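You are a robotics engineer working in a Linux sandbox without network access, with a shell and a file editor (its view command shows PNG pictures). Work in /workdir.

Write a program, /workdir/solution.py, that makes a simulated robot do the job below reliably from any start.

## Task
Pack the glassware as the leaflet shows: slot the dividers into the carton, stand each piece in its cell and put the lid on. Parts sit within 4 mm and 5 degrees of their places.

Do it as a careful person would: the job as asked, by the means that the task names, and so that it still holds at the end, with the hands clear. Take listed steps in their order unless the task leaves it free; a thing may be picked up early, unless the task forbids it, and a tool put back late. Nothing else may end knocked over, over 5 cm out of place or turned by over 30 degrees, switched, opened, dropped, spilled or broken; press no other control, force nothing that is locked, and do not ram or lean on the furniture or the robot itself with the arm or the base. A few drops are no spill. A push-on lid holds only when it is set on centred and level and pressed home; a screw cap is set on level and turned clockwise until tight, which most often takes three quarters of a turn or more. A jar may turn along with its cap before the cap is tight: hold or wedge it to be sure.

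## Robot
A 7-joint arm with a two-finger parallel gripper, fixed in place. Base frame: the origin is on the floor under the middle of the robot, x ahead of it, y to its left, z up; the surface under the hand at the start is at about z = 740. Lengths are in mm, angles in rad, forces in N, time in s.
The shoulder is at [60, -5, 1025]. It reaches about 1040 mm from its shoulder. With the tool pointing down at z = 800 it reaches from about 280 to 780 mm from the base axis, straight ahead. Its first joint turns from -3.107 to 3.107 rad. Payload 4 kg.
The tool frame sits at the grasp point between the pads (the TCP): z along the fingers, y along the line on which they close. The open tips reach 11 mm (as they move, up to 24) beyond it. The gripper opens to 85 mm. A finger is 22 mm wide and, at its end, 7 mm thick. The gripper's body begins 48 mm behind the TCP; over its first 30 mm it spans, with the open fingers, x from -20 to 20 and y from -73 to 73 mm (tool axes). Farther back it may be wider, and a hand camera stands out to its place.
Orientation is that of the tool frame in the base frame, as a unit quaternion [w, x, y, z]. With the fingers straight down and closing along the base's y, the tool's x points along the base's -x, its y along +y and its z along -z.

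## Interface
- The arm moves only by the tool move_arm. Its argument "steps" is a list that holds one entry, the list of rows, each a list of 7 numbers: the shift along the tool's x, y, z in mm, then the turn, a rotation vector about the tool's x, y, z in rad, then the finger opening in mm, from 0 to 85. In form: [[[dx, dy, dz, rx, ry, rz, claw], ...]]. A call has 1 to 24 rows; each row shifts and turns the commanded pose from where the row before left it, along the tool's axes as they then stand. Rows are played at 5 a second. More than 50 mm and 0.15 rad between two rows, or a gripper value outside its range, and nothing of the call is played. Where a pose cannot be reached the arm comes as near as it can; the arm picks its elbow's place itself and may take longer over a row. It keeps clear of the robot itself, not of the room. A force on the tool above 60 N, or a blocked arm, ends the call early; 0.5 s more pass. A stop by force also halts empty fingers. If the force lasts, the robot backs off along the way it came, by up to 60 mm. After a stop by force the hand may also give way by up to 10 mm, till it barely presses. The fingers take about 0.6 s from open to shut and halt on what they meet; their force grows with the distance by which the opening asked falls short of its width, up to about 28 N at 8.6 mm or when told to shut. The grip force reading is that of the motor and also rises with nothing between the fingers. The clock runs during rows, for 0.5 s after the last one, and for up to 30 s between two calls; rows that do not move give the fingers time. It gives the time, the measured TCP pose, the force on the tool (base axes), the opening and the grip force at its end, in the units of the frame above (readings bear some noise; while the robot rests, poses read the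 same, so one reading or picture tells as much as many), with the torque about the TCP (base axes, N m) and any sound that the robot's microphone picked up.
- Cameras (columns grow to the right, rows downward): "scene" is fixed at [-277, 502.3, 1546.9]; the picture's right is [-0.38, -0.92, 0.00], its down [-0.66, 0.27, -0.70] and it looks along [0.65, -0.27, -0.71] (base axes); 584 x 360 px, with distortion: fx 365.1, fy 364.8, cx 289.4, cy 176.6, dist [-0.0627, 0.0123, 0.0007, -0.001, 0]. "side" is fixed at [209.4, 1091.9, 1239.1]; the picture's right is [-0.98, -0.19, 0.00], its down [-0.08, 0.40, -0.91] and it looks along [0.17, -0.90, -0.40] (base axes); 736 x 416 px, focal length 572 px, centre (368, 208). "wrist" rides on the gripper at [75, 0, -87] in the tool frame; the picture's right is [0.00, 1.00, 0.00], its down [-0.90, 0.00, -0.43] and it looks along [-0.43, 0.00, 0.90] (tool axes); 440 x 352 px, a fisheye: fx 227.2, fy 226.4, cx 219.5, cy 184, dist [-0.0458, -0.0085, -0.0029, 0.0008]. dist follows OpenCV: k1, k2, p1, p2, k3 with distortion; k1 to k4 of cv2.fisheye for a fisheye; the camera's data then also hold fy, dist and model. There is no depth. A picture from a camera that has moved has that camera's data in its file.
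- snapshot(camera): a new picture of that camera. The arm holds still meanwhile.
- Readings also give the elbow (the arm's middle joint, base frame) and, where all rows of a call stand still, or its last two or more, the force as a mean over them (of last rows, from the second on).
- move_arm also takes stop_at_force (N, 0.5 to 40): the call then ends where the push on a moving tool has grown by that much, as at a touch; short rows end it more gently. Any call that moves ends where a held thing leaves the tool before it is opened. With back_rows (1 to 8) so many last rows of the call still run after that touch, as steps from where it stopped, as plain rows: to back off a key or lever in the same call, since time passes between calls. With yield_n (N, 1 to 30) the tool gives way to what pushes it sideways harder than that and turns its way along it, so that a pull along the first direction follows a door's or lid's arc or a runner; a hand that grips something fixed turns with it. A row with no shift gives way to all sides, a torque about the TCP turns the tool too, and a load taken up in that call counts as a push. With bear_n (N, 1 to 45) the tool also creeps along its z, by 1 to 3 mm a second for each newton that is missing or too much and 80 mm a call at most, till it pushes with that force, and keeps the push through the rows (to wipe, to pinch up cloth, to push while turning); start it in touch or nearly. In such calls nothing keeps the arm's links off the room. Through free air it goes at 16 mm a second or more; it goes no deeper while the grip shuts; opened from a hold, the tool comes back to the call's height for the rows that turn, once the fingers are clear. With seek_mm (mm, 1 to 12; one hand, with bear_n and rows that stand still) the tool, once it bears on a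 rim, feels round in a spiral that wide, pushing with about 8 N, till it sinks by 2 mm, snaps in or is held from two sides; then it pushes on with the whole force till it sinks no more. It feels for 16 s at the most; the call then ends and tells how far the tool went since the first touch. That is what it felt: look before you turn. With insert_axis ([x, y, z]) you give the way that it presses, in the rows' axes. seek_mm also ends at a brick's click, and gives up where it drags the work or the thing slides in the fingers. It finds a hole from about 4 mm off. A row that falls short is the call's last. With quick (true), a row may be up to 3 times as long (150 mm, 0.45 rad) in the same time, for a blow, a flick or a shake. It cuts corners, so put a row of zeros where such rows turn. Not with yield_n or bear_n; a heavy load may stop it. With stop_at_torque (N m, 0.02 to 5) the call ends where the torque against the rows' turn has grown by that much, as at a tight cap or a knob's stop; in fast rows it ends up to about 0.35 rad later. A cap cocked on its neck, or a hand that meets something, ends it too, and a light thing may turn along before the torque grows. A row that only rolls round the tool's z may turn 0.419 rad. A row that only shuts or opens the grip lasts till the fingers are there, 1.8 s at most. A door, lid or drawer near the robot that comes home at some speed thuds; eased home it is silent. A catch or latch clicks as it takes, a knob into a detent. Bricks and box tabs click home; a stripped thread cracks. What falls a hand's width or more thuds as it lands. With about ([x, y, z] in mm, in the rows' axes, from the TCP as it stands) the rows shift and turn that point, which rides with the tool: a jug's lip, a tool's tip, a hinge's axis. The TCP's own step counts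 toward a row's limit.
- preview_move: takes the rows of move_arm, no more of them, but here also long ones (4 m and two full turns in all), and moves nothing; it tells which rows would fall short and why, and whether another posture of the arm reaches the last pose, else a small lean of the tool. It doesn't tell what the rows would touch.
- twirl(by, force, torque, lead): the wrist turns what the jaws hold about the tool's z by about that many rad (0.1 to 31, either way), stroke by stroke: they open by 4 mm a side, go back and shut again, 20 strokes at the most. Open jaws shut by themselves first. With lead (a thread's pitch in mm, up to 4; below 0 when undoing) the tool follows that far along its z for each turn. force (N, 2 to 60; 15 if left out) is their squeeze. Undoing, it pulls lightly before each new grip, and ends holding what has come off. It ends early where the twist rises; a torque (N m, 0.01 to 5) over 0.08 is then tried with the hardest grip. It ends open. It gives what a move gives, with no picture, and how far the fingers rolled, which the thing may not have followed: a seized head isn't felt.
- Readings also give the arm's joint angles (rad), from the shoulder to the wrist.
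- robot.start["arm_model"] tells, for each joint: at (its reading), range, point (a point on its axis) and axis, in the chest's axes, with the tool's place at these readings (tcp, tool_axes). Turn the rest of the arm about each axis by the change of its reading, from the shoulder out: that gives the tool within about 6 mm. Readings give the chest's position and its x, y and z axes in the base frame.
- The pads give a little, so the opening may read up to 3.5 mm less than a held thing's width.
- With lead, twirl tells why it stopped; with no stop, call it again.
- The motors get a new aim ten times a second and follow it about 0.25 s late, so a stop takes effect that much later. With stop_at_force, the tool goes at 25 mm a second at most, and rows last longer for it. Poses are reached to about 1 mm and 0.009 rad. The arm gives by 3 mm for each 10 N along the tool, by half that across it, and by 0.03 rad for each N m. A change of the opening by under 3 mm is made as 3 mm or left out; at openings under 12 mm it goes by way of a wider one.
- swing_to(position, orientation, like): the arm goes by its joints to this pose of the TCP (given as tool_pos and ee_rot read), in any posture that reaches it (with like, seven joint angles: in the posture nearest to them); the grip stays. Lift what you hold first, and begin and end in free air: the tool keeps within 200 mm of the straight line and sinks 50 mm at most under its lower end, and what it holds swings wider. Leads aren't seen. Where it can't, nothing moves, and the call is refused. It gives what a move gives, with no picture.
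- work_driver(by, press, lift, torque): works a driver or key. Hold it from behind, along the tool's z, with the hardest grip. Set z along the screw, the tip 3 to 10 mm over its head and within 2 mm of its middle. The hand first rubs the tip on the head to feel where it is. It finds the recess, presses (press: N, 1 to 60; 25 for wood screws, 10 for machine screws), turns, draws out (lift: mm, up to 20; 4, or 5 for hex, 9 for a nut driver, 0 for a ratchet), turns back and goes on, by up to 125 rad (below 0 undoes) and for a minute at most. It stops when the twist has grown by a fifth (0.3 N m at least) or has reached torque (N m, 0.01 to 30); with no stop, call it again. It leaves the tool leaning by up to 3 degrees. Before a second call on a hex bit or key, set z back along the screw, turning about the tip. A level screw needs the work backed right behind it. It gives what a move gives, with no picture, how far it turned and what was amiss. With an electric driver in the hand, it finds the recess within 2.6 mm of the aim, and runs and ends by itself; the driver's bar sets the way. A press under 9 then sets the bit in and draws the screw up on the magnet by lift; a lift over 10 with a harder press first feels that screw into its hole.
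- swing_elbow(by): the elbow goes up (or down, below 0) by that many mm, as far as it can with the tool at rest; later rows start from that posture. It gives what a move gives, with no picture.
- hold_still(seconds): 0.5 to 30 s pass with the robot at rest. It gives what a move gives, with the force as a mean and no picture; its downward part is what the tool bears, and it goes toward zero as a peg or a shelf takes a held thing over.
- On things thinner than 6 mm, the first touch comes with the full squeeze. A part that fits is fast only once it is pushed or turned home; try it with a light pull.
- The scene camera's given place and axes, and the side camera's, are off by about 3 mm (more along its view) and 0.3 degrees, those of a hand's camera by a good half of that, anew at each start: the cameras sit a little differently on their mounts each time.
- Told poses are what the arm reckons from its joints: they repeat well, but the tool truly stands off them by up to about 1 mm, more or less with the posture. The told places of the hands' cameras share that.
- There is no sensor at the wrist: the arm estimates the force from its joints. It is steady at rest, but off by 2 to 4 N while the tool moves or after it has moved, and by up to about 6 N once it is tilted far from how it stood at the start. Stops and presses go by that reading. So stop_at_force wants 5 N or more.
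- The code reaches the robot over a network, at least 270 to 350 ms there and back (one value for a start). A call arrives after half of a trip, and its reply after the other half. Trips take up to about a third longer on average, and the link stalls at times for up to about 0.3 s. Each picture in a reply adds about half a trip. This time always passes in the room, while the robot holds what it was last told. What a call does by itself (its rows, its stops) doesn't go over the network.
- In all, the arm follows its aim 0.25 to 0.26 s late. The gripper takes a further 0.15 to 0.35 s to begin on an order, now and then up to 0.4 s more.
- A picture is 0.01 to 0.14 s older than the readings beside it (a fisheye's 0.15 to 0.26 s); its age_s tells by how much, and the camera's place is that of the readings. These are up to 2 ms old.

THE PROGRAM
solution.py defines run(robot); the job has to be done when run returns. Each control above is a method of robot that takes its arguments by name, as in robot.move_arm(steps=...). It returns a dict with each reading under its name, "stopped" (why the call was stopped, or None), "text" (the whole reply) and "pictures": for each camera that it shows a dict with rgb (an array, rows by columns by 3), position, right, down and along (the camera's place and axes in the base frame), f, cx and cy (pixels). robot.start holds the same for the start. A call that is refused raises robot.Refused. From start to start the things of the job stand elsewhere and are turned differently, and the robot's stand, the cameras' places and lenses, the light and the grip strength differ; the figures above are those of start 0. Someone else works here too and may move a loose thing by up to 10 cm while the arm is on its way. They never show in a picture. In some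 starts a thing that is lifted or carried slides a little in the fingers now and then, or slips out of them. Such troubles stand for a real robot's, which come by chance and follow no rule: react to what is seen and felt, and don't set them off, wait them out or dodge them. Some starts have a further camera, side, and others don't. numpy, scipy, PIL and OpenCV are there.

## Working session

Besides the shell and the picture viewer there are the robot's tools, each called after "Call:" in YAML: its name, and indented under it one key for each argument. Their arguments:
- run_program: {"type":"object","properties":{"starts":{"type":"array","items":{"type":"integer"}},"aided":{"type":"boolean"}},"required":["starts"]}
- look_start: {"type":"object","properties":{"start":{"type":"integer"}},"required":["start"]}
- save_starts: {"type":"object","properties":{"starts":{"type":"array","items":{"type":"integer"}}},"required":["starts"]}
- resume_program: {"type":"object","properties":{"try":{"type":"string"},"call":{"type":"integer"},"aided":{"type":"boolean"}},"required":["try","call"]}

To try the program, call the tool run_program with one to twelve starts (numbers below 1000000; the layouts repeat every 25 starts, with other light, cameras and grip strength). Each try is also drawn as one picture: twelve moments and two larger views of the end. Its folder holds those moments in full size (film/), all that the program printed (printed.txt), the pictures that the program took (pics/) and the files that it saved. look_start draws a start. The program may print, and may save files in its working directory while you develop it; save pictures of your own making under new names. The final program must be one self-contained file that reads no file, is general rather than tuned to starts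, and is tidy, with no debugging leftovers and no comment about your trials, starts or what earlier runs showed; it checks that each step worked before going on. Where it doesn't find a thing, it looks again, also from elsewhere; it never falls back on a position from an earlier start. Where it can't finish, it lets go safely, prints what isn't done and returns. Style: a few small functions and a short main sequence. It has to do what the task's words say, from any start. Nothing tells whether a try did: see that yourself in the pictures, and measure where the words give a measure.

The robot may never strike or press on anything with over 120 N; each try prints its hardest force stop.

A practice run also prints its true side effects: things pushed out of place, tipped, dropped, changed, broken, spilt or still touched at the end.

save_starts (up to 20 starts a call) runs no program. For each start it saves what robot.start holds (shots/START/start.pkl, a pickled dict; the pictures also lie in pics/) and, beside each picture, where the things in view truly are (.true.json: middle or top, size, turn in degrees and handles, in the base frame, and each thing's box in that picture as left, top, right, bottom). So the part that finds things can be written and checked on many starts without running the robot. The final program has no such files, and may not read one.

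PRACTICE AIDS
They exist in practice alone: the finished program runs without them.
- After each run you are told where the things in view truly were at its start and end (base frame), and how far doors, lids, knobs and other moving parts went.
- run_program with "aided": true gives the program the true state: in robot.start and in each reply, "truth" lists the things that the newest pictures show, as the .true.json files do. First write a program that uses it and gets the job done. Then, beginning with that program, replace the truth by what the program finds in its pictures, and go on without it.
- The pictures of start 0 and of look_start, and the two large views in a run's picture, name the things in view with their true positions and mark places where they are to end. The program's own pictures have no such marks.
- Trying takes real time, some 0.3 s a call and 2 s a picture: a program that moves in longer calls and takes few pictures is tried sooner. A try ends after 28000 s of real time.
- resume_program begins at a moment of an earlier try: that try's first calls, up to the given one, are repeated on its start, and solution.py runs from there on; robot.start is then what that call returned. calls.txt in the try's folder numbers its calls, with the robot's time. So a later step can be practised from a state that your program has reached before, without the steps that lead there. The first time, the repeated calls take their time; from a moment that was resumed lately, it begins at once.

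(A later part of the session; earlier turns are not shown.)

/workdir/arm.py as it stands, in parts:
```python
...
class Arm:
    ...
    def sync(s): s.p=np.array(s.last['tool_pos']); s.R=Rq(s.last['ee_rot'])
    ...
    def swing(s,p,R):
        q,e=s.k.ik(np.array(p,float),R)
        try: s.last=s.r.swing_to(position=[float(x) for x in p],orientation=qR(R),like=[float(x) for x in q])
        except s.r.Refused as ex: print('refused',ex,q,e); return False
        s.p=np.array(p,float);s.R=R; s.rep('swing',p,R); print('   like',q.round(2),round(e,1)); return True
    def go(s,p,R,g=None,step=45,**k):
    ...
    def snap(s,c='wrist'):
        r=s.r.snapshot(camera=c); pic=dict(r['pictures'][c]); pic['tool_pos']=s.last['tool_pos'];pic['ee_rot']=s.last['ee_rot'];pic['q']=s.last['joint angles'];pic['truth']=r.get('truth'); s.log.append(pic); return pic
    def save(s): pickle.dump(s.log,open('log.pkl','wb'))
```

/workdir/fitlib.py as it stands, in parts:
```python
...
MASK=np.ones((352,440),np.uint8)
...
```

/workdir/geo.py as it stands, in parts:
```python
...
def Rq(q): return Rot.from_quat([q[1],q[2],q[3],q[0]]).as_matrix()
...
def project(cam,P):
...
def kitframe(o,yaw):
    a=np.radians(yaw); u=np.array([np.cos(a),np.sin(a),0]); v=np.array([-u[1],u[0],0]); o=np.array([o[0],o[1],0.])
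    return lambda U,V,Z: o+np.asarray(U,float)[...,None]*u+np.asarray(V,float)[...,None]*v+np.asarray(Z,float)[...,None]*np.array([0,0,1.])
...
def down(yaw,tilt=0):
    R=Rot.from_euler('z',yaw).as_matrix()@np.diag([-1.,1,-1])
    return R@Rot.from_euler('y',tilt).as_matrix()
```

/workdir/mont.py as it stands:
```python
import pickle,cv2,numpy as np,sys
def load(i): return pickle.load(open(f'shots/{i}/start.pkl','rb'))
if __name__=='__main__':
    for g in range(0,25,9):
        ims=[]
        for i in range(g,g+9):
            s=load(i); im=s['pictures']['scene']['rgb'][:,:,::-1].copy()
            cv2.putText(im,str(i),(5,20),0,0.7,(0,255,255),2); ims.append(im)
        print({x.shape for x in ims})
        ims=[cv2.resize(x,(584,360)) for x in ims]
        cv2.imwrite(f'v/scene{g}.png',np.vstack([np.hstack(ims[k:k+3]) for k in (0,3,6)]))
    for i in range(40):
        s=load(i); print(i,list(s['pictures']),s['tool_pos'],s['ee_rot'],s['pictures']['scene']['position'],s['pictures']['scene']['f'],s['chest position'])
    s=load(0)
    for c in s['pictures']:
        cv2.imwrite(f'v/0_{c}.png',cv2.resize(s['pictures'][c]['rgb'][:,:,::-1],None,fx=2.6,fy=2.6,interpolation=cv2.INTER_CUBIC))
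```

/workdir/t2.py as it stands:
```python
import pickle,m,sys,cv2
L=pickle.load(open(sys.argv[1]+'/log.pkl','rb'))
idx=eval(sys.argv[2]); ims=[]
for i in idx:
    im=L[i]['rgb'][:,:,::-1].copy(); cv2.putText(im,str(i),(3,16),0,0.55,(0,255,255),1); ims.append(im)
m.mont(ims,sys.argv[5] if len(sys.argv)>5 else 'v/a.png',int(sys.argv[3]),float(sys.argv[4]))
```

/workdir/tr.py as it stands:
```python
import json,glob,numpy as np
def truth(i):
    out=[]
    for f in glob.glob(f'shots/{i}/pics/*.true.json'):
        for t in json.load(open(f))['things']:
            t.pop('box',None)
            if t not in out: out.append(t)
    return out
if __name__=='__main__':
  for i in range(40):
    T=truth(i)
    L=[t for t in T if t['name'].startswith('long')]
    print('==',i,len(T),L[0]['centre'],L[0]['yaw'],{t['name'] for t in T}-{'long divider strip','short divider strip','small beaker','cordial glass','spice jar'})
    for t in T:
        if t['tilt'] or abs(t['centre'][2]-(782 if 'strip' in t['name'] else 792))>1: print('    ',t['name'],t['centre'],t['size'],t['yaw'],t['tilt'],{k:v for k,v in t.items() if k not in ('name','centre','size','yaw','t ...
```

```bash
cd /workdir; cat $(ls -d runs/* | tail -1)/printed.txt
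```

```text
   like [ 0.51  0.54 -0.    1.44  0.    1.16 -0.52] 0.1
swing [ 0.3 -0.3 -0.2] [ 2.  2. -2.] [ 0.3  1.1 -0.1]
x+.2 [ 0.4 -0.4 -0.3] [ 2.  2. -2.] [-0.7  2.8 -0.1]
x+.2 [ 0.4 -0.3 -0.4] [ 2.  2. -2.] [-0.7  2.8 -0.1]
x+.2 [ 0.4 -0.3 -0.2] [ 2.  2. -2.] [-0.2  2.  -0.1]
x+.2 [ 0.7 -0.1  0.3] [ 2. -0. -2.] [ 0.3  1.1 -0.1]
x+.2 [0.6 0.  0. ] [ 2. -0. -2.] [ 0.3  1.1 -0.1]
x+.2 [ 0.8  0.2 -0.4] [ 2.  2. -2.] [ 0.3  1.1 -0.1]
x+.2 [1.7 0.  0.5] [ 2. -0. -2.] [ 0.8  0.2 -0.1]
x+.2 [ 1.6 -0.3 -0.4] [ 2.  2. -2.] [ 0.8  0.2 -0.1]
x+.2 [ 1.7 -0.2  0. ] [ 2.  2. -2.] [-0.2  2.  -0.1]
x+.2 [ 1.8 -0.1 -0.3] [ 2.  2. -2.] [ 0.8  0.2 -0.1]
x+.2 [ 1.8 -0.1 -0.3] [ 2.  2. -2.] [ 0.8  0.2 -0.1]
x+.2 [ 1.7 -0.1 -0.2] [ 2.  2. -2.] [-0.2  2.  -0.1]
x+.2 [2.2 0.2 0.4] [ 2. -0. -2.] [ 0.8  0.2 -0.1]
x+.2 [ 3.2 -0.1  0. ] [ 2. -0. -2.] [ 0.3  1.1 -0.1]
x-.2 [2.3 0.1 0.5] [ 2. -0.  0.] [ 0.8  0.2 -0.1]
x-.2 [ 2.4 -0.2  0. ] [ 2.  2. -2.] [ 0.8  0.2 -0.1]
x-.2 [ 2.2 -0.3  0.4] [ 2.  2. -2.] [ 0.8  0.2 -0.1]
x-.2 [ 2.2 -0.3  0.5] [ 2. -0. -2.] [ 0.8  0.2 -0.1]
x-.2 [ 1.8 -0.1  0.6] [ 2. -0.  0.] [ 0.8  0.2 -0.1]
x-.2 [ 1.9 -0.1  0.1] [ 2. -0. -2.] [ 0.8  0.2 -0.1]
x-.2 [1.1 0.4 0.3] [ 2. -0. -2.] [1.7 0.7 1.6]
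x-.2 [ 1.2  0.4 -0.1] [ 2. -0. -2.] [1.7 0.7 1.6]
x-.2 [ 1.1 -0.5  0.2] [ 2. -0. -2.] [ 1.2  1.6 -0.4]
x-.2 [ 1.1 -0.4 -0.1] [ 2. -0. -2.] [ 1.2  1.6 -0.4]
rz+1.5 [ 1.  -0.5 -0.4] [ 2.  2. -2.] [ 1.2  1.6 -0.4]
rz+1.5 [ 0.9 -0.5 -0.1] [ 2.  2. -2.] [ 1.2  1.6 -0.4]
rz+1.5 [ 1.1 -0.4 -0.1] [ 2.  2. -2.] [ 0.7  2.5 -0.4]
rz+1.5 [ 1.2 -0.3 -0.4] [ 2.  2. -2.] [ 1.2  1.6 -0.4]
rz+1.5 [ 1.3 -0.3 -0.4] [  2.  -0. -10.] [ 1.   1.5 -9.6]
rz+1.5 [ 0.5 -0.2 -0.2] [ 2. -0. -8.] [ 0.3  1.1 -8.1]
rz+1.5 [ 0.8 -0.4  0.1] [  2.  -0. -10.] [ 1.9  2.  -7.9]
rz+1.5 [ 0.9 -0.3  0. ] [  2.  -0. -10.] [ 1.9  2.  -7.9]
rz+1.5 [ 0.9 -0.3 -0.1] [  2.  -0. -10.] [ 2.9  0.3 -7.9]
rz+1.5 [ 0.9 -0.2  0.3] [  2.  -0. -20.] [  1.1   0.4 -17.5]
rz+1.5 [ 0.9 -0.2  0.1] [  2.  -0. -20.] [  1.1   0.4 -17.5]
rz+1.5 [ 0.9 -0.2 -0.1] [  2.  -0. -20.] [  1.    1.5 -16.6]
rz-1.5 [ 1.  -0.1 -0.2] [  2.  -0. -20.] [  1.5   0.6 -16.6]
rz-1.5 [ 1.  -0.1 -0.2] [  2.  -0. -20.] [  1.5   0.6 -16.6]
rz-1.5 [ 1.  -0.1 -0.1] [  2.  -0. -20.] [  1.5   0.6 -16.6]
rz-1.5 [ 1.  -0.1 -0.1] [  2.  -0. -10.] [ 1.8 -1.5 -8.1]
rz-1.5 [ 1.1  0.1 -0.5] [  2.  -0. -10.] [ 1.3 -0.6 -8.1]
rz-1.5 [ 0.9  0.  -0.2] [  2.  -0. -10.] [ 0.3  1.1 -8.1]
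rz-1.5 [ 1.   0.1 -0.1] [  2.  -0. -10.] [ 0.8  0.2 -8.1]
rz-1.5 [ 1.   0.1 -0.2] [  2.  -0. -10.] [ 0.8  0.2 -8.1]
y+.4 [ 1.   0.1 -0.2] [  2.  -0. -10.] [ 0.8  0.2 -8.1]
y+.4 [ 0.7 -0.7  0. ] [  2.  -0. -10.] [ 1.3 -0.6 -9.1]
y+.4 [ 0.7 -0.6  0. ] [  2.  -0. -10.] [ 1.3 -0.6 -9.1]
y+.4 [ 0.2 -1.8  0. ] [  2.  -0. -10.] [ 1.3 -0.6 -7.1]
y+.4 [ 1.1 -2.2  0.1] [  2.  -0. -10.] [ 1.3 -0.6 -7.1]
y+.4 [ 1.  -2.1 -0.1] [  2.  -0. -10.] [ 1.3 -0.6 -7.1]
y+.4 [ 0.8 -3.1  0.2] [  2.  -0. -10.] [ 1.3 -0.6 -9.1]
y+.4 [ 0.8 -3.   0.2] [  2.  -0. -10.] [ 1.3 -0.6 -9.1]
y+.25 [ 0.8 -3.   0.2] [  2.  -0. -10.] [ 1.3 -0.6 -9.1]
y+.25 [ 0.8 -3.   0.2] [  2.  -0. -10.] [ 1.3 -0.6 -9.1]
y+.25 [ 0.6 -4.1  0.1] [  2.  -0. -10.] [ 1.8 -1.5 -8.2]
y+.25 [ 0.6 -4.   0.1] [  2.  -0. -10.] [ 1.8 -1.5 -8.2]
y+.25 [ 0.6 -4.   0.1] [  2.  -0. -10.] [ 1.8 -1.5 -8.2]
y+.25 [ 0.6 -4.   0.1] [  2.  -0. -10.] [ 1.8 -1.5 -8.2]
y+.25 [ 0.6 -4.   0.1] [  2.  -0. -10.] [ 1.8 -1.5 -8.2]
y+.25 [ 0.8 -5.3  0.1] [  2.  -0. -10.] [ 1.8 -1.5 -7.2]
y+.25x6 [ 0.6 -6.3  0.1] [  2.  -0. -10.] [ 0.4  1.1 -9.2]
y+.25x6 [ 1.2 -7.5  0.2] [  2.  -0. -10.] [ 2.4  1.1 -8. ]
y+.25x6 [ 0.7 -8.2  0.1] [  2.  -0. -10.] [ 2.  2. -8.]
rz+4 [ 0.7 -8.2  0. ] [  2.  -0. -10.] [ 2.  2. -8.]
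rz+4 [ 0.7 -8.2  0. ] [  2.  -0. -10.] [ 2.  2. -8.]
rz+4 [ 0.7 -8.1  0. ] [  2.  -0. -20.] [  0.6   1.2 -17.6]
rz+4 [ 0.7 -8.2  0. ] [  2.  -0. -20.] [  0.6   1.2 -17.6]
rz+4 [ 0.7 -8.1  0. ] [  2.  -0. -26.] [  1.3   1.6 -25.1]
rz+4 [ 0.7 -8.1  0. ] [  2.  -0. -28.] [  1.3   1.6 -25.1]
```

```bash
cd /workdir; cat > x.py <<'E'
def run(robot):
    a=Arm(robot)
    K=kitframe((388.9,148.5),-45); K0=K(0,0,0); U=K(1,0,0)-K0; V=K(0,1,0)-K0
    T=lambda d,t=0: down(np.radians(-45+d+180),t)
    def rep(tag,p=None,R=None):
        l=a.last; d=np.array(l['tool_pos'])-K0; r=Rot.from_matrix(T(0).T@Rq(l['ee_rot'])).as_rotvec()
        print(tag,l['time'],np.round([d@U,d@V,d[2]],1),(r*1000).round(0),l['wrist_force'],l['moment'],l['grip_width'],l['grip_force'],l['stopped'] or '',[x for x in l['text'].split('\n') if not x.startswith(('time','tool_pos','ee_rot','wrist_f','moment','grip_','joint','elbow','chest'))])
    a.rep=rep
    a.swing(K(-1.7,40.5,900),T(0))
    a.go(K(-1.7,40.5,860),T(0),22); a.snap()
    a.go(K(-1.7,40.5,812),T(0),22,stop_at_force=8); a.snap('side')
    a.go(a.p,a.R,0); a.snap(); a.snap('side')
    a.go(K(-1.7,40.5,885),T(0)); a.snap(); a.snap('side')
    a.go(K(-2.1,219,885),T(0))
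    for dv in (0,-1.4,1.4,-.7,.7):
        a.go(K(-2.1,219+dv,868),T(0)); a.snap()
        a.go(K(-2.1,219+dv,856),T(0),step=1,stop_at_force=6); a.sync(); a.snap()
        a.go(a.p+[0,0,12],T(0))
    a.go(K(-2.1,220.5,868),T(0))
    a.last=robot.move_arm(steps=[[[0,0,0,0,0,0,0]]*5],bear_n=10,seek_mm=3); rep('seek'); a.sync(); a.snap(); a.snap('side')
    a.save()
E
cat geo.py arm.py x.py > solution.py
```

```text
(no output)
```

Call:
run_program:
  starts: [0]

```text
start 0: the program ran to its end; ended at 72 s after 41 calls; force stops 0; side effects: cells long1 is still touched; cells long1 does not stay where it was left; picture: runs/008_start0/film.png
truly, at the start (base frame, mm): long divider strip middle [389.0, 148.0, 782.0], turned -45.0 degrees; long divider strip middle [417.0, 177.0, 782.0], turned -45.0 degrees; short divider strip middle [583.0, -60.0, 782.0], turned -45.0 degrees; short divider strip middle [608.0, -35.0, 782.0], turned -45.0 degrees; short divider strip middle [633.0, -11.0, 782.0], turned -45.0 degrees; small beaker middle [262.0, 297.0, 792.0], turned -45.0 degrees; small beaker middle [318.0, 354.0, 792.0], turned -45.0 degrees; small beaker middle [375.0, 410.0, 792.0], turned -45.0 degrees; small beaker middle [431.0, 467.0, 792.0], turned -45.0 degrees; cordial glass middle [93.0, 454.0, 792.0], turned 172.0 degrees; cordial glass middle [262.0, 410.0, 792.0], turned -45.0 degrees; cordial glass middle [318.0, 467.0, 792.0], turned -45.0 degrees; cordial glass middle [375.0, 523.0, 792.0], turned -45.0 degrees; spice jar middle [148.0, 410.0, 792.0], turned -45.0 degrees; spice jar middle [205.0, 467.0, 792.0], turned -45.0 degrees; spice jar middle [255.0, 535.0, 792.0], turned -87.0 degrees
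truly, at the end (base frame, mm): long divider strip middle [389.0, 149.0, 782.0], turned -45.0 degrees; long divider strip middle [544.0, 310.0, 831.0], turned -42.0 degrees; short divider strip middle [583.0, -60.0, 782.0], turned -45.0 degrees; short divider strip middle [608.0, -35.0, 782.0], turned -45.0 degrees; short divider strip middle [633.0, -11.0, 782.0], turned -45.0 degrees; small beaker middle [262.0, 297.0, 792.0], turned -45.0 degrees; small beaker middle [318.0, 354.0, 792.0], turned -45.0 degrees; small beaker middle [375.0, 410.0, 792.0], turned -45.0 degrees; small beaker middle [431.0, 467.0, 792.0], turned -45.0 degrees; cordial glass middle [93.0, 454.0, 792.0], turned 172.0 degrees; cordial glass middle [262.0, 410.0, 792.0], turned -45.0 degrees; cordial glass middle [318.0, 467.0, 792.0], turned -45.0 degrees; cordial glass middle [375.0, 523.0, 792.0], turned -45.0 degrees; spice jar middle [148.0, 410.0, 792.0], turned -45.0 degrees; spice jar middle [205.0, 467.0, 792.0], turned -45.0 degrees; spice jar middle [255.0, 535.0, 792.0], turned -87.0 degrees
4, 0.19, 0.21] 2.9 23.3  ['mean force: [1.71, 0.79, 0.41]']
go 20.7 [ -1.5  39.8 885.6] [-3. -1. -1.] [-0.3, 1.4, 0.2] [-0.25, -0.08, 0.0] 2.9 23.4  []
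go 23.4 [ -1.8 218.5 884.1] [-1. -2. -1.] [0.3, -0.1, -0.8] [-0.15, -0.04, 0.02] 2.9 23.4  []
go 24.5 [ -2.6 218.7 868.4] [ 2. -1. -1.] [-0.4, 0.5, 0.3] [-0.22, -0.19, 0.02] 2.9 23.5  []
go 28.2 [ -2.6 218.6 856. ] [-1. -2.  0.] [-0.1, 0.2, 1.7] [-0.15, -0.07, 0.18] 2.9 23.1  []
go 29.9 [ -2.1 218.8 867.8] [ 2. -1. -1.] [2.4, 1.9, -0.9] [-0.27, 0.3, -0.1] 2.9 23.5  []
go 30.9 [ -1.6 218.1 867.7] [-1. -2.  0.] [1.7, 3.5, -0.3] [-0.46, 0.19, -0.04] 2.9 23.3  []
go 34.6 [ -1.8 218.1 856. ] [-1. -2.  0.] [1.7, 1.7, 1.6] [-0.34, 0.21, 0.13] 2.9 23.7  []
go 36.0 [ -1.3 217.7 867.5] [-1. -2. -1.] [0.0, 1.1, 1.8] [-0.4, -0.02, -0.06] 2.9 23.2  []
go 37.1 [ -2.3 220.3 868.2] [-1. -2. -1.] [0.8, 2.3, 2.1] [-0.46, -0.03, -0.05] 2.9 23.5  []
go 39.7 [ -2.2 220.4 866.1] [ 6. -2. -1.] [0.1, -0.1, 2.7] [-0.08, -0.13, 0.03] 2.9 23.5 stopped in row 7: the force on the tool changed by as much as was asked; the commanded pose now lies on the row's line, as far along as the tool got ["stopped in row 7: the force on the tool changed by as much as was asked; the commanded pose now lies on the row's line, as far along as the tool got"]
go 41.2 [ -1.7 219.3 877.5] [-4.  2. -1.] [1.1, 3.0, 0.1] [-0.59, 0.09, -0.12] 2.9 23.4  []
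go 42.2 [ -2.  217.8 867.4] [-2.  1. -1.] [0.6, 0.1, 1.4] [-0.1, 0.09, 0.11] 2.9 22.8  []
go 45.9 [ -1.8 217.6 856. ] [-2.  1. -1.] [-0.8, 2.1, 1.9] [-0.2, -0.12, 0.1] 2.9 23.0  []
go 47.4 [ -1.8 217.9 868.2] [-2.  1. -1.] [0.1, 0.9, 1.6] [-0.14, -0.14, -0.05] 2.9 23.3  []
go 48.4 [ -1.7 220.3 867.6] [-4.  2. -1.] [-0.8, 0.4, 0.9] [-0.1, -0.32, -0.01] 2.9 23.5  []
go 51.1 [ -1.7 220.1 866. ] [-4.  2. -4.] [-0.9, 1.1, 1.5] [-0.3, -0.16, 0.09] 2.9 22.6 stopped in row 7: the force on the tool changed by as much as was asked; the commanded pose now lies on the row's line, as far along as the tool got ["stopped in row 7: the force on the tool changed by as much as was asked; the commanded pose now lies on the row's line, as far along as the tool got"]
go 52.5 [ -1.9 220.5 877.7] [1. 2. 5.] [-0.3, 1.9, 0.0] [-0.26, -0.15, -0.1] 2.9 23.0  []
go 53.5 [ -2.7 220.5 867.6] [1. 2. 5.] [0.7, -0.1, -0.1] [-0.11, -0.05, 0.06] 2.9 23.1  []
seek 70.9 [ -5.9 223.4 861.2] [ 14. -12. -53.] [0.4, -0.3, 8.5] [-0.17, 0.14, 0.19] 3.2 23.5  ['mean force: [0.16, 1.21, 8.53]', 'the tool went since the first touch: [-0.7, 3.7, -4.0]']
```

```bash
cd /workdir; R=$(ls -d runs/* | tail -1); head -c 2500 $R/printed.txt; python3 t2.py $R "[0,2,4,6,7,8,9,11,16]" 3 1.4; python3 t2.py $R "[1,3,5,17]" 2 1.25 v/b.png
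```

```text
swing 11.6 [ -2.1  40.7 899.7] [-1. -2. -4.] [0.8, 2.5, 1.5] [-0.52, 0.04, 0.11] 85.3 0.2  []
   like [ 0.45  0.39 -0.01  1.89  0.01  0.86 -1.25] 0.0
go 13.2 [ -1.8  40.  860.2] [-5. -2. -4.] [0.4, 0.8, -0.2] [-0.18, 0.01, 0.04] 22.3 0.0  []
go 16.4 [ -1.5  40.5 811.9] [-6. -4. -4.] [1.6, 0.9, 0.4] [-0.17, 0.15, 0.21] 22.0 0.1  []
go 18.5 [ -1.4  40.6 812.4] [-5. -2. -4.] [1.8, 0.7, 0.4] [-0.14, 0.19, 0.21] 2.9 23.3  ['mean force: [1.71, 0.79, 0.41]']
go 20.7 [ -1.5  39.8 885.6] [-3. -1. -1.] [-0.3, 1.4, 0.2] [-0.25, -0.08, 0.0] 2.9 23.4  []
go 23.4 [ -1.8 218.5 884.1] [-1. -2. -1.] [0.3, -0.1, -0.8] [-0.15, -0.04, 0.02] 2.9 23.4  []
go 24.5 [ -2.6 218.7 868.4] [ 2. -1. -1.] [-0.4, 0.5, 0.3] [-0.22, -0.19, 0.02] 2.9 23.5  []
go 28.2 [ -2.6 218.6 856. ] [-1. -2.  0.] [-0.1, 0.2, 1.7] [-0.15, -0.07, 0.18] 2.9 23.1  []
go 29.9 [ -2.1 218.8 867.8] [ 2. -1. -1.] [2.4, 1.9, -0.9] [-0.27, 0.3, -0.1] 2.9 23.5  []
go 30.9 [ -1.6 218.1 867.7] [-1. -2.  0.] [1.7, 3.5, -0.3] [-0.46, 0.19, -0.04] 2.9 23.3  []
go 34.6 [ -1.8 218.1 856. ] [-1. -2.  0.] [1.7, 1.7, 1.6] [-0.34, 0.21, 0.13] 2.9 23.7  []
go 36.0 [ -1.3 217.7 867.5] [-1. -2. -1.] [0.0, 1.1, 1.8] [-0.4, -0.02, -0.06] 2.9 23.2  []
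go 37.1 [ -2.3 220.3 868.2] [-1. -2. -1.] [0.8, 2.3, 2.1] [-0.46, -0.03, -0.05] 2.9 23.5  []
go 39.7 [ -2.2 220.4 866.1] [ 6. -2. -1.] [0.1, -0.1, 2.7] [-0.08, -0.13, 0.03] 2.9 23.5 stopped in row 7: the force on the tool changed by as much as was asked; the commanded pose now lies on the row's line, as far along as the tool got ["stopped in row 7: the force on the tool changed by as much as was asked; the commanded pose now lies on the row's line, as far along as the tool got"]
go 41.2 [ -1.7 219.3 877.5] [-4.  2. -1.] [1.1, 3.0, 0.1] [-0.59, 0.09, -0.12] 2.9 23.4  []
go 42.2 [ -2.  217.8 867.4] [-2.  1. -1.] [0.6, 0.1, 1.4] [-0.1, 0.09, 0.11] 2.9 22.8  []
go 45.9 [ -1.8 217.6 856. ] [-2.  1. -1.] [-0.8, 2.1, 1.9] [-0.2, -0.12, 0.1] 2.9 23.0  []
go 47.4 [ -1.8 217.9 868.2] [-2.  1. -1.] [0.1, 0.9, 1.6] [-0.14, -0.14, -0.05] 2.9 23.3  []
go 48.4 [ -1.7 220.3 867.6] [-4.  2. -1.] [-0.8, 0.4, 0.9] [-0.1, -0.32, -0.01] 2.9 23.5  []
go 51.1 [ -1.7 220.1 866. ] [-4.  2. -4.] [-0.9, 1.1, 1.5] [-0.3, -0.16, 0.09] 2.9 22.6 stopped in row 7: the force on the tool changed by as much as was asked; the commanded pose now lies on the row's line, as far along as the tool got ["stopped in row 7: the force on the tool changed by as much as was asked; the commanded pose now lies on the row's line, as 
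```

View /workdir/v/a.png

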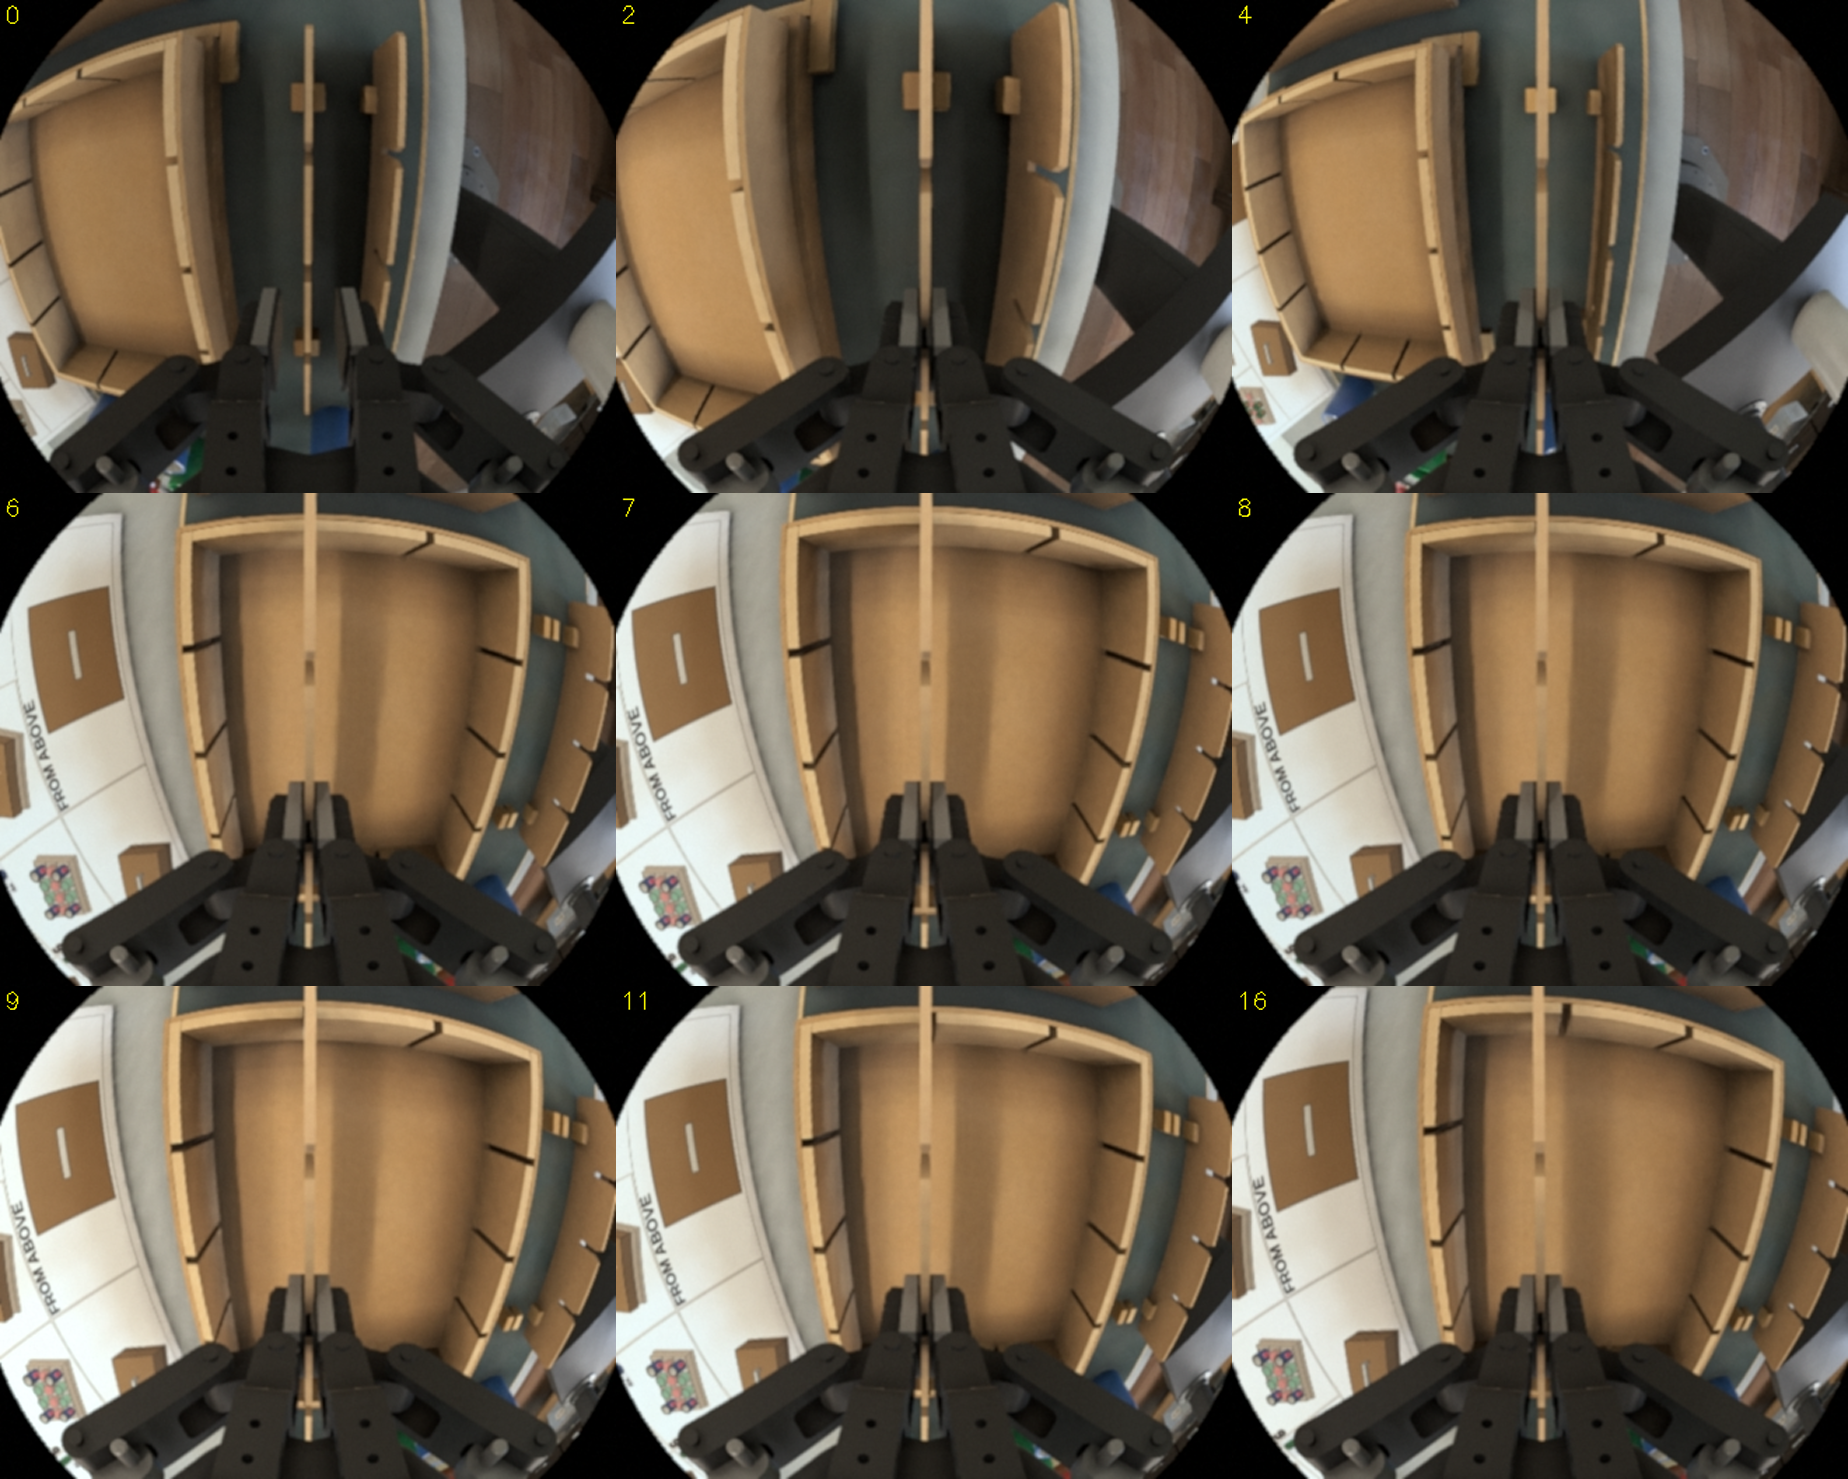

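View /workdir/v/b.png

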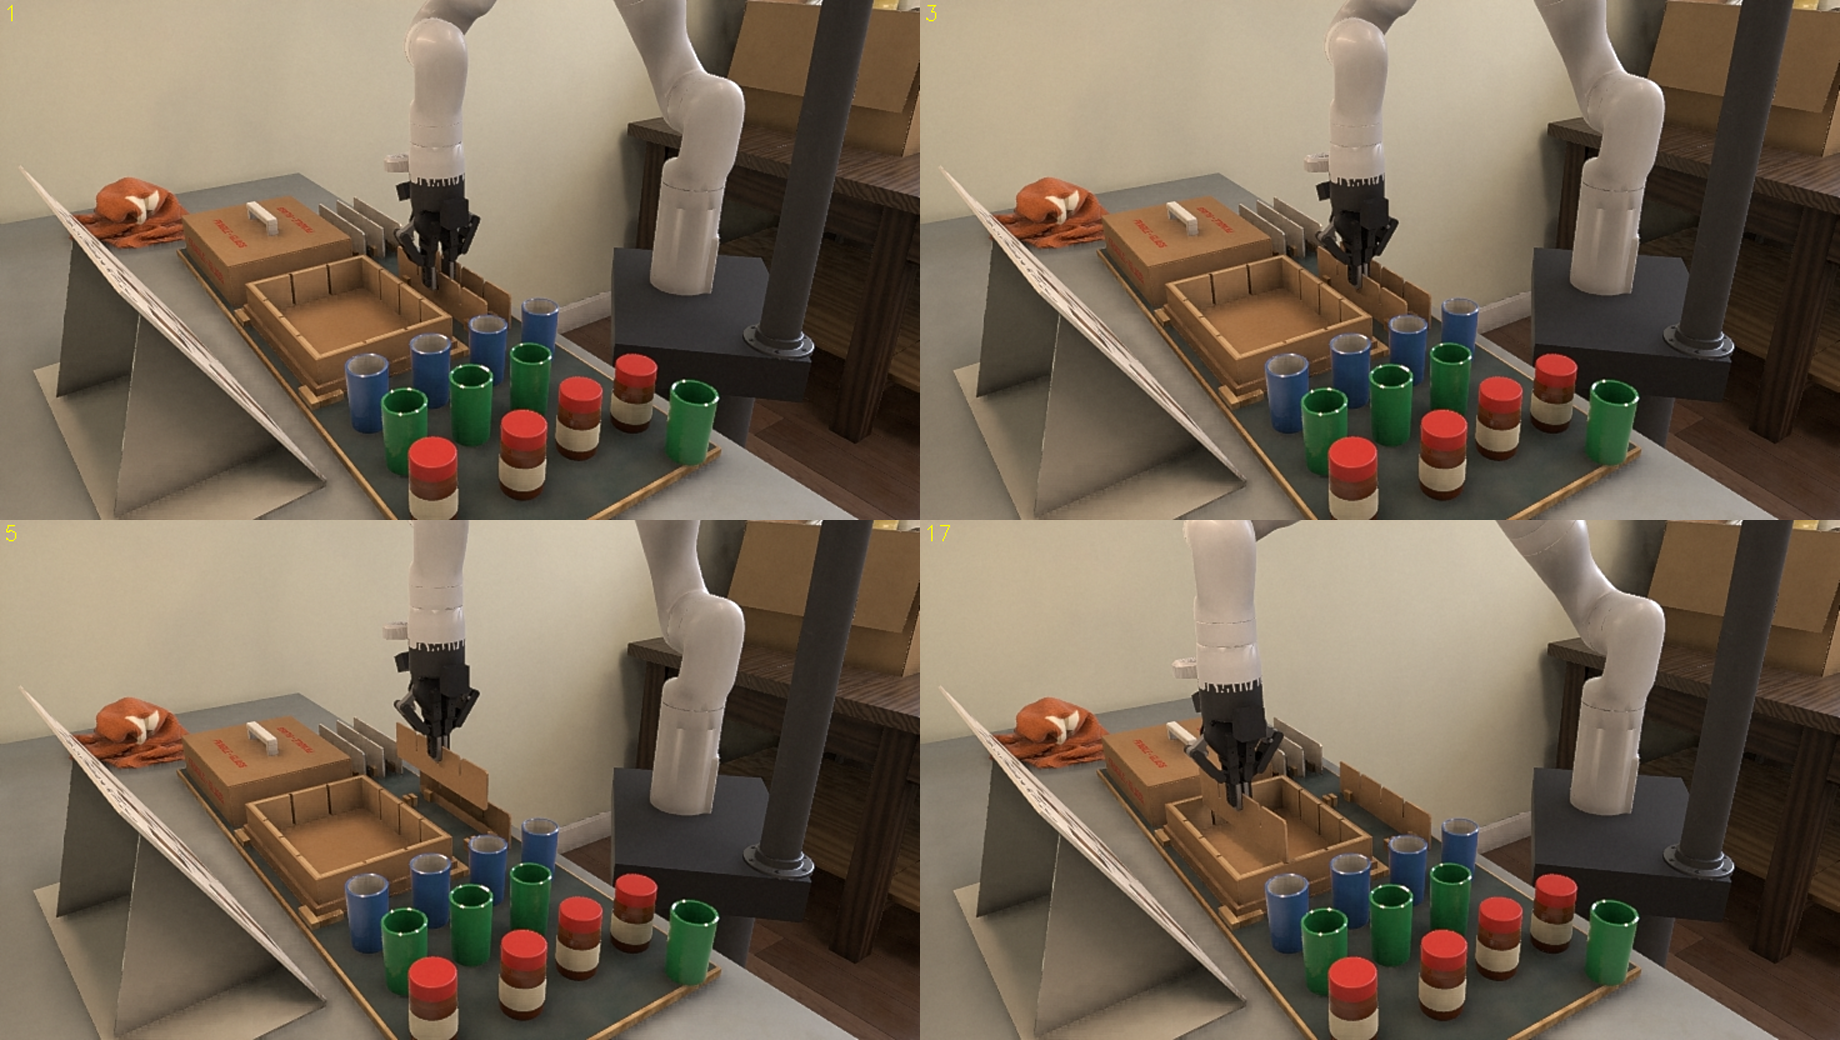

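```bash
cd /workdir; cat > t8.py <<'E'
from geo import *
import pickle,m,time,sys
from mont import load
from tr import truth
from fitlib import MASK
def rz(a): return Rot.from_euler('z',a).as_matrix()
def ridge(cam,G,s):
    q=project(cam,G).astype(np.float32)
    h,w=cam['rgb'].shape[:2]
    mask=MASK if cam.get('model')=='fisheye' else np.ones((h,w),np.uint8)
    ok=cv2.remap(mask,q[...,0],q[...,1],cv2.INTER_NEAREST)*((G-cam['position'])@cam['along']>0)
    g=np.log(cv2.remap(cam['rgb'].astype(np.float32)@np.float32([.7,.3,0]),q[...,0],q[...,1],cv2.INTER_LINEAR)+15)
    r=cv2.GaussianBlur(g,(0,0),2/s)-cv2.GaussianBlur(g,(0,0),7/s)
    return np.clip(r,-.08,.08)*cv2.erode(ok.astype(np.uint8),np.ones((5,5)))
LINES=[((-117,s*88.5),(117,s*88.5)) for s in (1,-1)]+[((s*117,-88.5),(s*117,88.5)) for s in (1,-1)]
def find(cams,c,half,s,angles):
    ax=np.arange(-half,half+1,s); X,Y=np.meshgrid(c[0]+ax,c[1]+ax); G=np.dstack([X,Y,X*0+807])
    F=sum(ridge(cam,G,s) for cam in cams).astype(np.float32)
    n=int(170/s); out=[]
    for a in angles:
        t=np.zeros((2*n+1,2*n+1),np.float32)
        for l in LINES:
            p=(np.array(l)@rz(a)[:2,:2].T/s+n)*16
            cv2.line(t,tuple(p[0].astype(int).tolist()),tuple(p[1].astype(int).tolist()),1,1,8,4)
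        t=cv2.GaussianBlur(t,(0,0),2/s); t/=t.sum(); t-=cv2.GaussianBlur(t,(0,0),7/s)
        out.append(cv2.filter2D(F,-1,t,borderType=cv2.BORDER_CONSTANT))
    out=np.array(out); k,i,j=np.unravel_index(out.argmax(),out.shape)
    far=np.hypot(X-X[i,j],Y-Y[i,j])>40
    return X[i,j],Y[i,j],angles[k],out.max(),out.max(0)[far].max(),F
for i in range(40):
    s=load(i); t=[t for t in truth(i) if t['name'].startswith('long')][0]; c=kitframe(t['centre'],t['yaw'])(0,190,0)
    o=[]
    for names in (['scene'],['scene','wrist']):
        x,y,a,sc,s2,F=find([s['pictures'][k] for k in names],(0,0),1000,3,np.radians(np.arange(1,181,3)))
        o+=[round(np.hypot(x-c[0],y-c[1])),round((np.degrees(a)-t['yaw']+90)%180-90),round(float(sc),3),round(float(s2),3),'|']
    print(i,*o)
E
time python3 t8.py
```

```text
0 2 1 0.046 0.032 | 2 1 0.09 0.061 |
1 9 1 0.05 0.035 | 5 1 0.079 0.065 |
2 12 1 0.039 0.03 | 8 1 0.039 0.037 |
3 16 1 0.045 0.033 | 364 1 0.042 0.035 |
4 8 1 0.042 0.035 | 5 1 0.06 0.045 |
5 9 1 0.042 0.031 | 5 1 0.062 0.046 |
6 15 1 0.037 0.036 | 335 1 0.039 0.038 |
7 6 1 0.048 0.03 | 2 1 0.079 0.041 |
8 12 1 0.038 0.031 | 6 1 0.056 0.046 |
9 2 1 0.054 0.033 | 1 1 0.093 0.062 |
10 8 1 0.051 0.029 | 8 1 0.074 0.048 |
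11 6 1 0.045 0.028 | 3 1 0.06 0.044 |
12 10 1 0.038 0.03 | 8 1 0.041 0.039 |
13 4 1 0.044 0.032 | 4 1 0.071 0.046 |
14 9 1 0.053 0.032 | 9 1 0.089 0.06 |
15 7 1 0.043 0.031 | 4 1 0.073 0.058 |
16 6 1 0.037 0.034 | 63 1 0.047 0.041 |
17 7 1 0.039 0.03 | 6 1 0.044 0.032 |
18 7 1 0.048 0.033 | 1 1 0.068 0.056 |
19 7 1 0.045 0.037 | 4 1 0.061 0.05 |
20 3 1 0.043 0.035 | 0 1 0.065 0.054 |
21 4 1 0.051 0.031 | 5 1 0.094 0.062 |
22 8 1 0.047 0.028 | 5 1 0.061 0.051 |
23 6 1 0.044 0.033 | 5 1 0.061 0.047 |
24 397 1 0.032 0.028 | 2 1 0.059 0.039 |
25 5 1 0.042 0.032 | 2 1 0.068 0.045 |
26 9 1 0.046 0.031 | 5 1 0.047 0.045 |
27 4 1 0.046 0.033 | 4 1 0.071 0.049 |
28 7 1 0.047 0.031 | 7 1 0.05 0.035 |
29 8 1 0.048 0.033 | 6 1 0.064 0.049 |
30 15 1 0.04 0.03 | 15 1 0.047 0.042 |
31 1 1 0.043 0.037 | 4 1 0.062 0.04 |
32 8 1 0.043 0.028 | 5 1 0.081 0.046 |
33 5 1 0.05 0.031 | 5 1 0.067 0.037 |
34 2 1 0.043 0.034 | 2 1 0.068 0.04 |
35 6 1 0.044 0.029 | 6 -2 0.049 0.045 |
36 7 1 0.049 0.031 | 5 1 0.061 0.039 |
37 16 1 0.042 0.031 | 150 1 0.034 0.033 |
38 8 1 0.043 0.029 | 5 -2 0.038 0.035 |
39 1 1 0.043 0.033 | 1 1 0.068 0.054 |
real	2m43.642s
user	2m32.616s
sys	0m11.226s
```

```bash
mkdir -p /workdir/src; cd /workdir; cat > src/a_base.py <<'E'
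"""Packs the glassware: dividers into the carton, each piece into its cell, the lid on top.

Poses are 4x4 matrices in mm. The kit frame has its origin under the middle of the carton,
x along the carton, y away from the divider racks, and z as in the base frame.
"""
import itertools
from dataclasses import dataclass

import cv2
import numpy as np
from numpy.linalg import inv, norm
from scipy.ndimage import gaussian_filter1d, map_coordinates
from scipy.optimize import least_squares
from scipy.spatial.transform import Rotation

# Measures of the kit (mm).
TABLE_Z, TRAY_Z, FLOOR_Z, RIM_Z = 740.0, 754.0, 757.0, 807.0
PITCH, INNER, WALL = 57.0, (112.5, 84.0), 9.0
STRIP_HEIGHT = 56.0
RACKS = [(235.0, 0, -150), (235.0, 0, -190), (178.0, 285, -130), (178.0, 285, -165), (178.0, 285, -200)]


class Trouble(Exception):
    """A step could not be done."""


# ---------------------------------------------------------------- geometry

def pose(at=(0, 0, 0), turn=(0, 0, 0)):
    """The pose with this position and rotation vector."""
    m = np.eye(4)
    m[:3, :3], m[:3, 3] = Rotation.from_rotvec(turn).as_matrix(), at
    return m


def flat(x, y, z=0.0, yaw=0.0):
    return pose((x, y, z), (0, 0, yaw))


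def downward(at, yaw, lean=0.0):
    """A tool pose with the fingers down and the camera on the side of yaw, leaning that way."""
    return flat(*at, yaw) @ pose(turn=(np.pi, 0, 0)) @ pose(turn=(0, lean, 0))


def raised(m, by):
    return pose((0, 0, by)) @ m


def carry(m, points):
    return np.asarray(points, float) @ m[:3, :3].T + m[:3, 3]


def turn_of(m):
    return Rotation.from_matrix(m[:3, :3]).as_rotvec()


def yaw_of(m):
    return np.arctan2(m[1, 0], m[0, 0])


def unit(v):
    return v / (norm(v, axis=-1, keepdims=True) + 1e-9)


def tip_reach(opening):
    """How far the finger tips reach beyond the TCP; they swing on links of 57 mm."""
    return 0.92 * np.sqrt(57.15 ** 2 - (opening / 2 - 4.9) ** 2) - 28.6


def box_points(low, high, step=1e3):
    axes = [np.linspace(a, b, 2 + int(abs(b - a) / step)) for a, b in zip(low, high)]
    return np.stack(np.meshgrid(*axes), -1).reshape(-1, 3)


# ---------------------------------------------------------------- pictures

class View:
    """A picture with its camera model; a hand camera's view also knows the tool's pose."""

    def __init__(self, picture, fix=np.eye(4), mount=None, opening=85.0):
        self.cam, self.rgb = picture, picture["rgb"].astype(np.float32)
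        self.told = np.eye(4)
        self.told[:3] = np.column_stack([picture[k] for k in ("right", "down", "along", "position")])
        self.pose = self.told @ fix
        self.light = self.rgb @ np.float32([0.6, 0.4, 0.0])
        self.mask = np.zeros(self.light.shape, np.uint8)
        self.mask[3:-3, 3:-3] = 1
        if mount is not None:
            self.tool = self.told @ inv(mount)
            self.hide_hand(opening)

    def hide_hand(self, opening):
        rows, columns = np.indices(self.mask.shape)
        self.mask[np.hypot(columns - self.cam["cx"], rows - self.cam["cy"]) > 0.95 * self.cam["f"]] = 0
        half, tip = opening / 2, tip_reach(opening)
        finger = box_points((-12, half - 0.5, tip - 45), (12, half + 11, tip + 1))
        links = np.vstack([box_points((-20, half - 2, tip - 44), (20, half + 30, tip - 40)),
                           box_points((-20, 4, -70), (20, 90, -62))])
        for part, side in itertools.product((finger, links), (1, -1)):
            corners = self.project(carry(self.tool, part * (1, side, 1)))
            cv2.fillConvexPoly(self.mask, cv2.convexHull(corners.astype(np.int32)), 0)
        self.mask[int(0.88 * len(self.mask)):] = 0

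    def project(self, points):
        """Pixels of points of the base frame."""
        x, y, z = np.moveaxis((points - self.pose[:3, 3]) @ self.pose[:3, :3], -1, 0)
        k = self.cam.get("dist", np.zeros(5))
        if self.cam.get("model") == "fisheye":
            r = np.hypot(x, y) + 1e-9
            t = np.minimum(np.arctan2(r, z), 1.5)
            scale = t * np.polyval([*k[3::-1], 1], t * t) / r
            a, b = x * scale, y * scale
        else:
            a, b = x / np.maximum(z, 1), y / np.maximum(z, 1)
            r2 = np.minimum(a * a + b * b, 2)
            scale = np.polyval([k[4], k[1], k[0], 1], r2)
            a, b = (a * scale + 2 * k[2] * a * b + k[3] * (r2 + 2 * a * a),
                    b * scale + 2 * k[3] * a * b + k[2] * (r2 + 2 * b * b))
        f = self.cam["f"]
        return np.stack([self.cam["cx"] + f * a, self.cam["cy"] + self.cam.get("fy", f) * b], -1)

    def sample(self, image, points):
        """The image's values at a 2-d array of points, and whether each is in sight."""
        pixels = self.project(points).astype(np.float32)
        return (cv2.remap(image, pixels, None, cv2.INTER_LINEAR),
                cv2.remap(self.mask, pixels, None, cv2.INTER_NEAREST))


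def plan_grid(centre, half, step, z):
    """A square of points on a level plane, along the axes of the pose centre."""
    x, y = np.meshgrid(*[np.arange(-half, half + step / 2, step)] * 2)
    points = carry(centre, np.dstack([x, y, 0 * x]))
    points[..., 2] = z
    return points


def bright_lines(view, grid, step):
    """How much each point of the grid stands out as a narrow bright line."""
    light, seen = view.sample(view.light, grid)
    light = np.log(light + 15)
    ridge = cv2.GaussianBlur(light, (0, 0), 2 / step) - cv2.GaussianBlur(light, (0, 0), 7 / step)
    return np.clip(ridge, -0.08, 0.08) * cv2.erode(seen, np.ones((5, 5)))


def search_lines(views, lines, centre, half, step, z, yaws):
    """The pose within half of centre at which a level figure of bright lines fits best, and its score."""
    rim = int((norm(lines, axis=-1).max() + 20) / step)
    grid = plan_grid(centre, half + rim * step, step, z)
    ridges = sum(bright_lines(v, grid, step) for v in views) / len(views)
    best = (None, -np.inf)
    for yaw in yaws:
        figure = np.zeros((2 * rim + 1,) * 2, np.float32)
        ends = (np.asarray(lines) @ flat(0, 0, yaw=yaw)[:2, :2].T / step + rim) * 16
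        cv2.polylines(figure, ends.round().astype(np.int32), False, 1, shift=4)
        figure = cv2.GaussianBlur(figure / figure.sum(), (0, 0), 2 / step)
        figure -= cv2.GaussianBlur(figure, (0, 0), 7 / step)
        _, score, _, (column, row) = cv2.minMaxLoc(cv2.matchTemplate(ridges, figure, cv2.TM_CCORR))
        if score > best[1]:
            best = flat(*grid[row + rim, column + rim, :2], yaw=yaw_of(centre) + yaw), score
    return best


def kit_lines():
    x, y = np.add(INNER, WALL / 2)
    rim = [((-x, s * y), (x, s * y)) for s in (1, -1)] + [((s * x, -y), (s * x, y)) for s in (1, -1)]
    return np.array(rim + [((x - length / 2, y), (x + length / 2, y)) for length, x, y in RACKS])
E
cat > t8.py <<'E'
exec(open('src/a_base.py').read())
from mont import load
from tr import truth
import time,m
def tool(s):
    T=np.eye(4); q=s['ee_rot']; T[:3,:3]=Rotation.from_quat([*q[1:],q[0]]).as_matrix(); T[:3,3]=s['tool_pos']; return T
for i in range(40):
    s=load(i); t=[t for t in truth(i) if t['name'].startswith('long')][0]; K=flat(*t['centre'][:2],0,np.radians(t['yaw']))@flat(0,190)
    vs=View(s['pictures']['scene']); w=View(s['pictures']['wrist']); w=View(s['pictures']['wrist'],mount=inv(tool(s))@w.told)
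    o=[]; t0=time.time()
    for V in ([vs],[vs,w]):
        k,sc=search_lines(V,kit_lines(),np.eye(4),900,4,808,np.radians(np.arange(1,361,2.5)))
        o+=[round(norm(k[:2,3]-K[:2,3])),round(np.degrees(yaw_of(inv(K)@k))),round(sc,3),'|']
    print(i,*o,round(time.time()-t0,1),flush=True)
E
timeout 550 python3 t8.py
```

```text
0 4 1 0.037 | 4 1 0.037 | 1.6
1 7 1 0.05 | 7 1 0.045 | 1.5
2 18 1 0.033 | 8 -2 0.022 | 1.5
3 12 1 0.035 | 9 1 0.02 | 1.4
4 4 1 0.037 | 2 1 0.03 | 2.0
5 6 1 0.037 | 2 1 0.023 | 2.0
6 7 1 0.034 | 57 1 0.016 | 1.8
7 8 1 0.043 | 4 178 0.017 | 1.4
8 6 1 0.039 | 12 1 0.018 | 1.4
9 4 -2 0.038 | 4 -2 0.036 | 1.4
10 8 1 0.037 | 8 1 0.03 | 1.4
11 9 1 0.037 | 6 1 0.025 | 1.4
12 6 1 0.033 | 6 1 0.022 | 1.4
13 3 1 0.038 | 1 1 0.03 | 1.4
14 11 1 0.045 | 11 1 0.041 | 1.4
15 7 1 0.036 | 6 -2 0.03 | 1.7
16 4 -2 0.033 | 2 1 0.025 | 1.6
17 8 -2 0.033 | 8 -2 0.017 | 1.4
18 4 -2 0.04 | 4 1 0.035 | 1.5
19 8 1 0.034 | 2 1 0.029 | 1.8
20 1 -2 0.034 | 5 1 0.033 | 1.8
21 2 1 0.037 | 4 -2 0.031 | 1.7
22 11 1 0.037 | 11 1 0.028 | 1.8
23 9 -2 0.041 | 4 -2 0.03 | 1.8
24 396 1 0.025 | 24 1 0.014 | 1.6
25 2 -2 0.038 | 2 -2 0.032 | 1.7
26 6 1 0.047 | 7 1 0.028 | 1.6
27 6 1 0.037 | 6 1 0.028 | 1.7
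28 4 1 0.035 | 4 1 0.021 | 1.6
29 5 1 0.042 | 2 -2 0.026 | 1.6
30 19 1 0.036 | 19 1 0.028 | 1.6
31 1 -2 0.036 | 4 1 0.022 | 1.6
32 8 -2 0.037 | 4 -2 0.021 | 1.7
33 8 -2 0.035 | 8 -2 0.021 | 1.5
34 2 -2 0.036 | 4 -2 0.023 | 1.4
35 10 -2 0.035 | 9 -2 0.022 | 1.6
36 4 -2 0.036 | 7 -2 0.019 | 1.5
37 9 1 0.035 | 6 1 0.02 | 1.6
38 7 -2 0.042 | 5 1 0.022 | 1.4
39 1 -2 0.034 | 6 1 0.028 | 1.6
```

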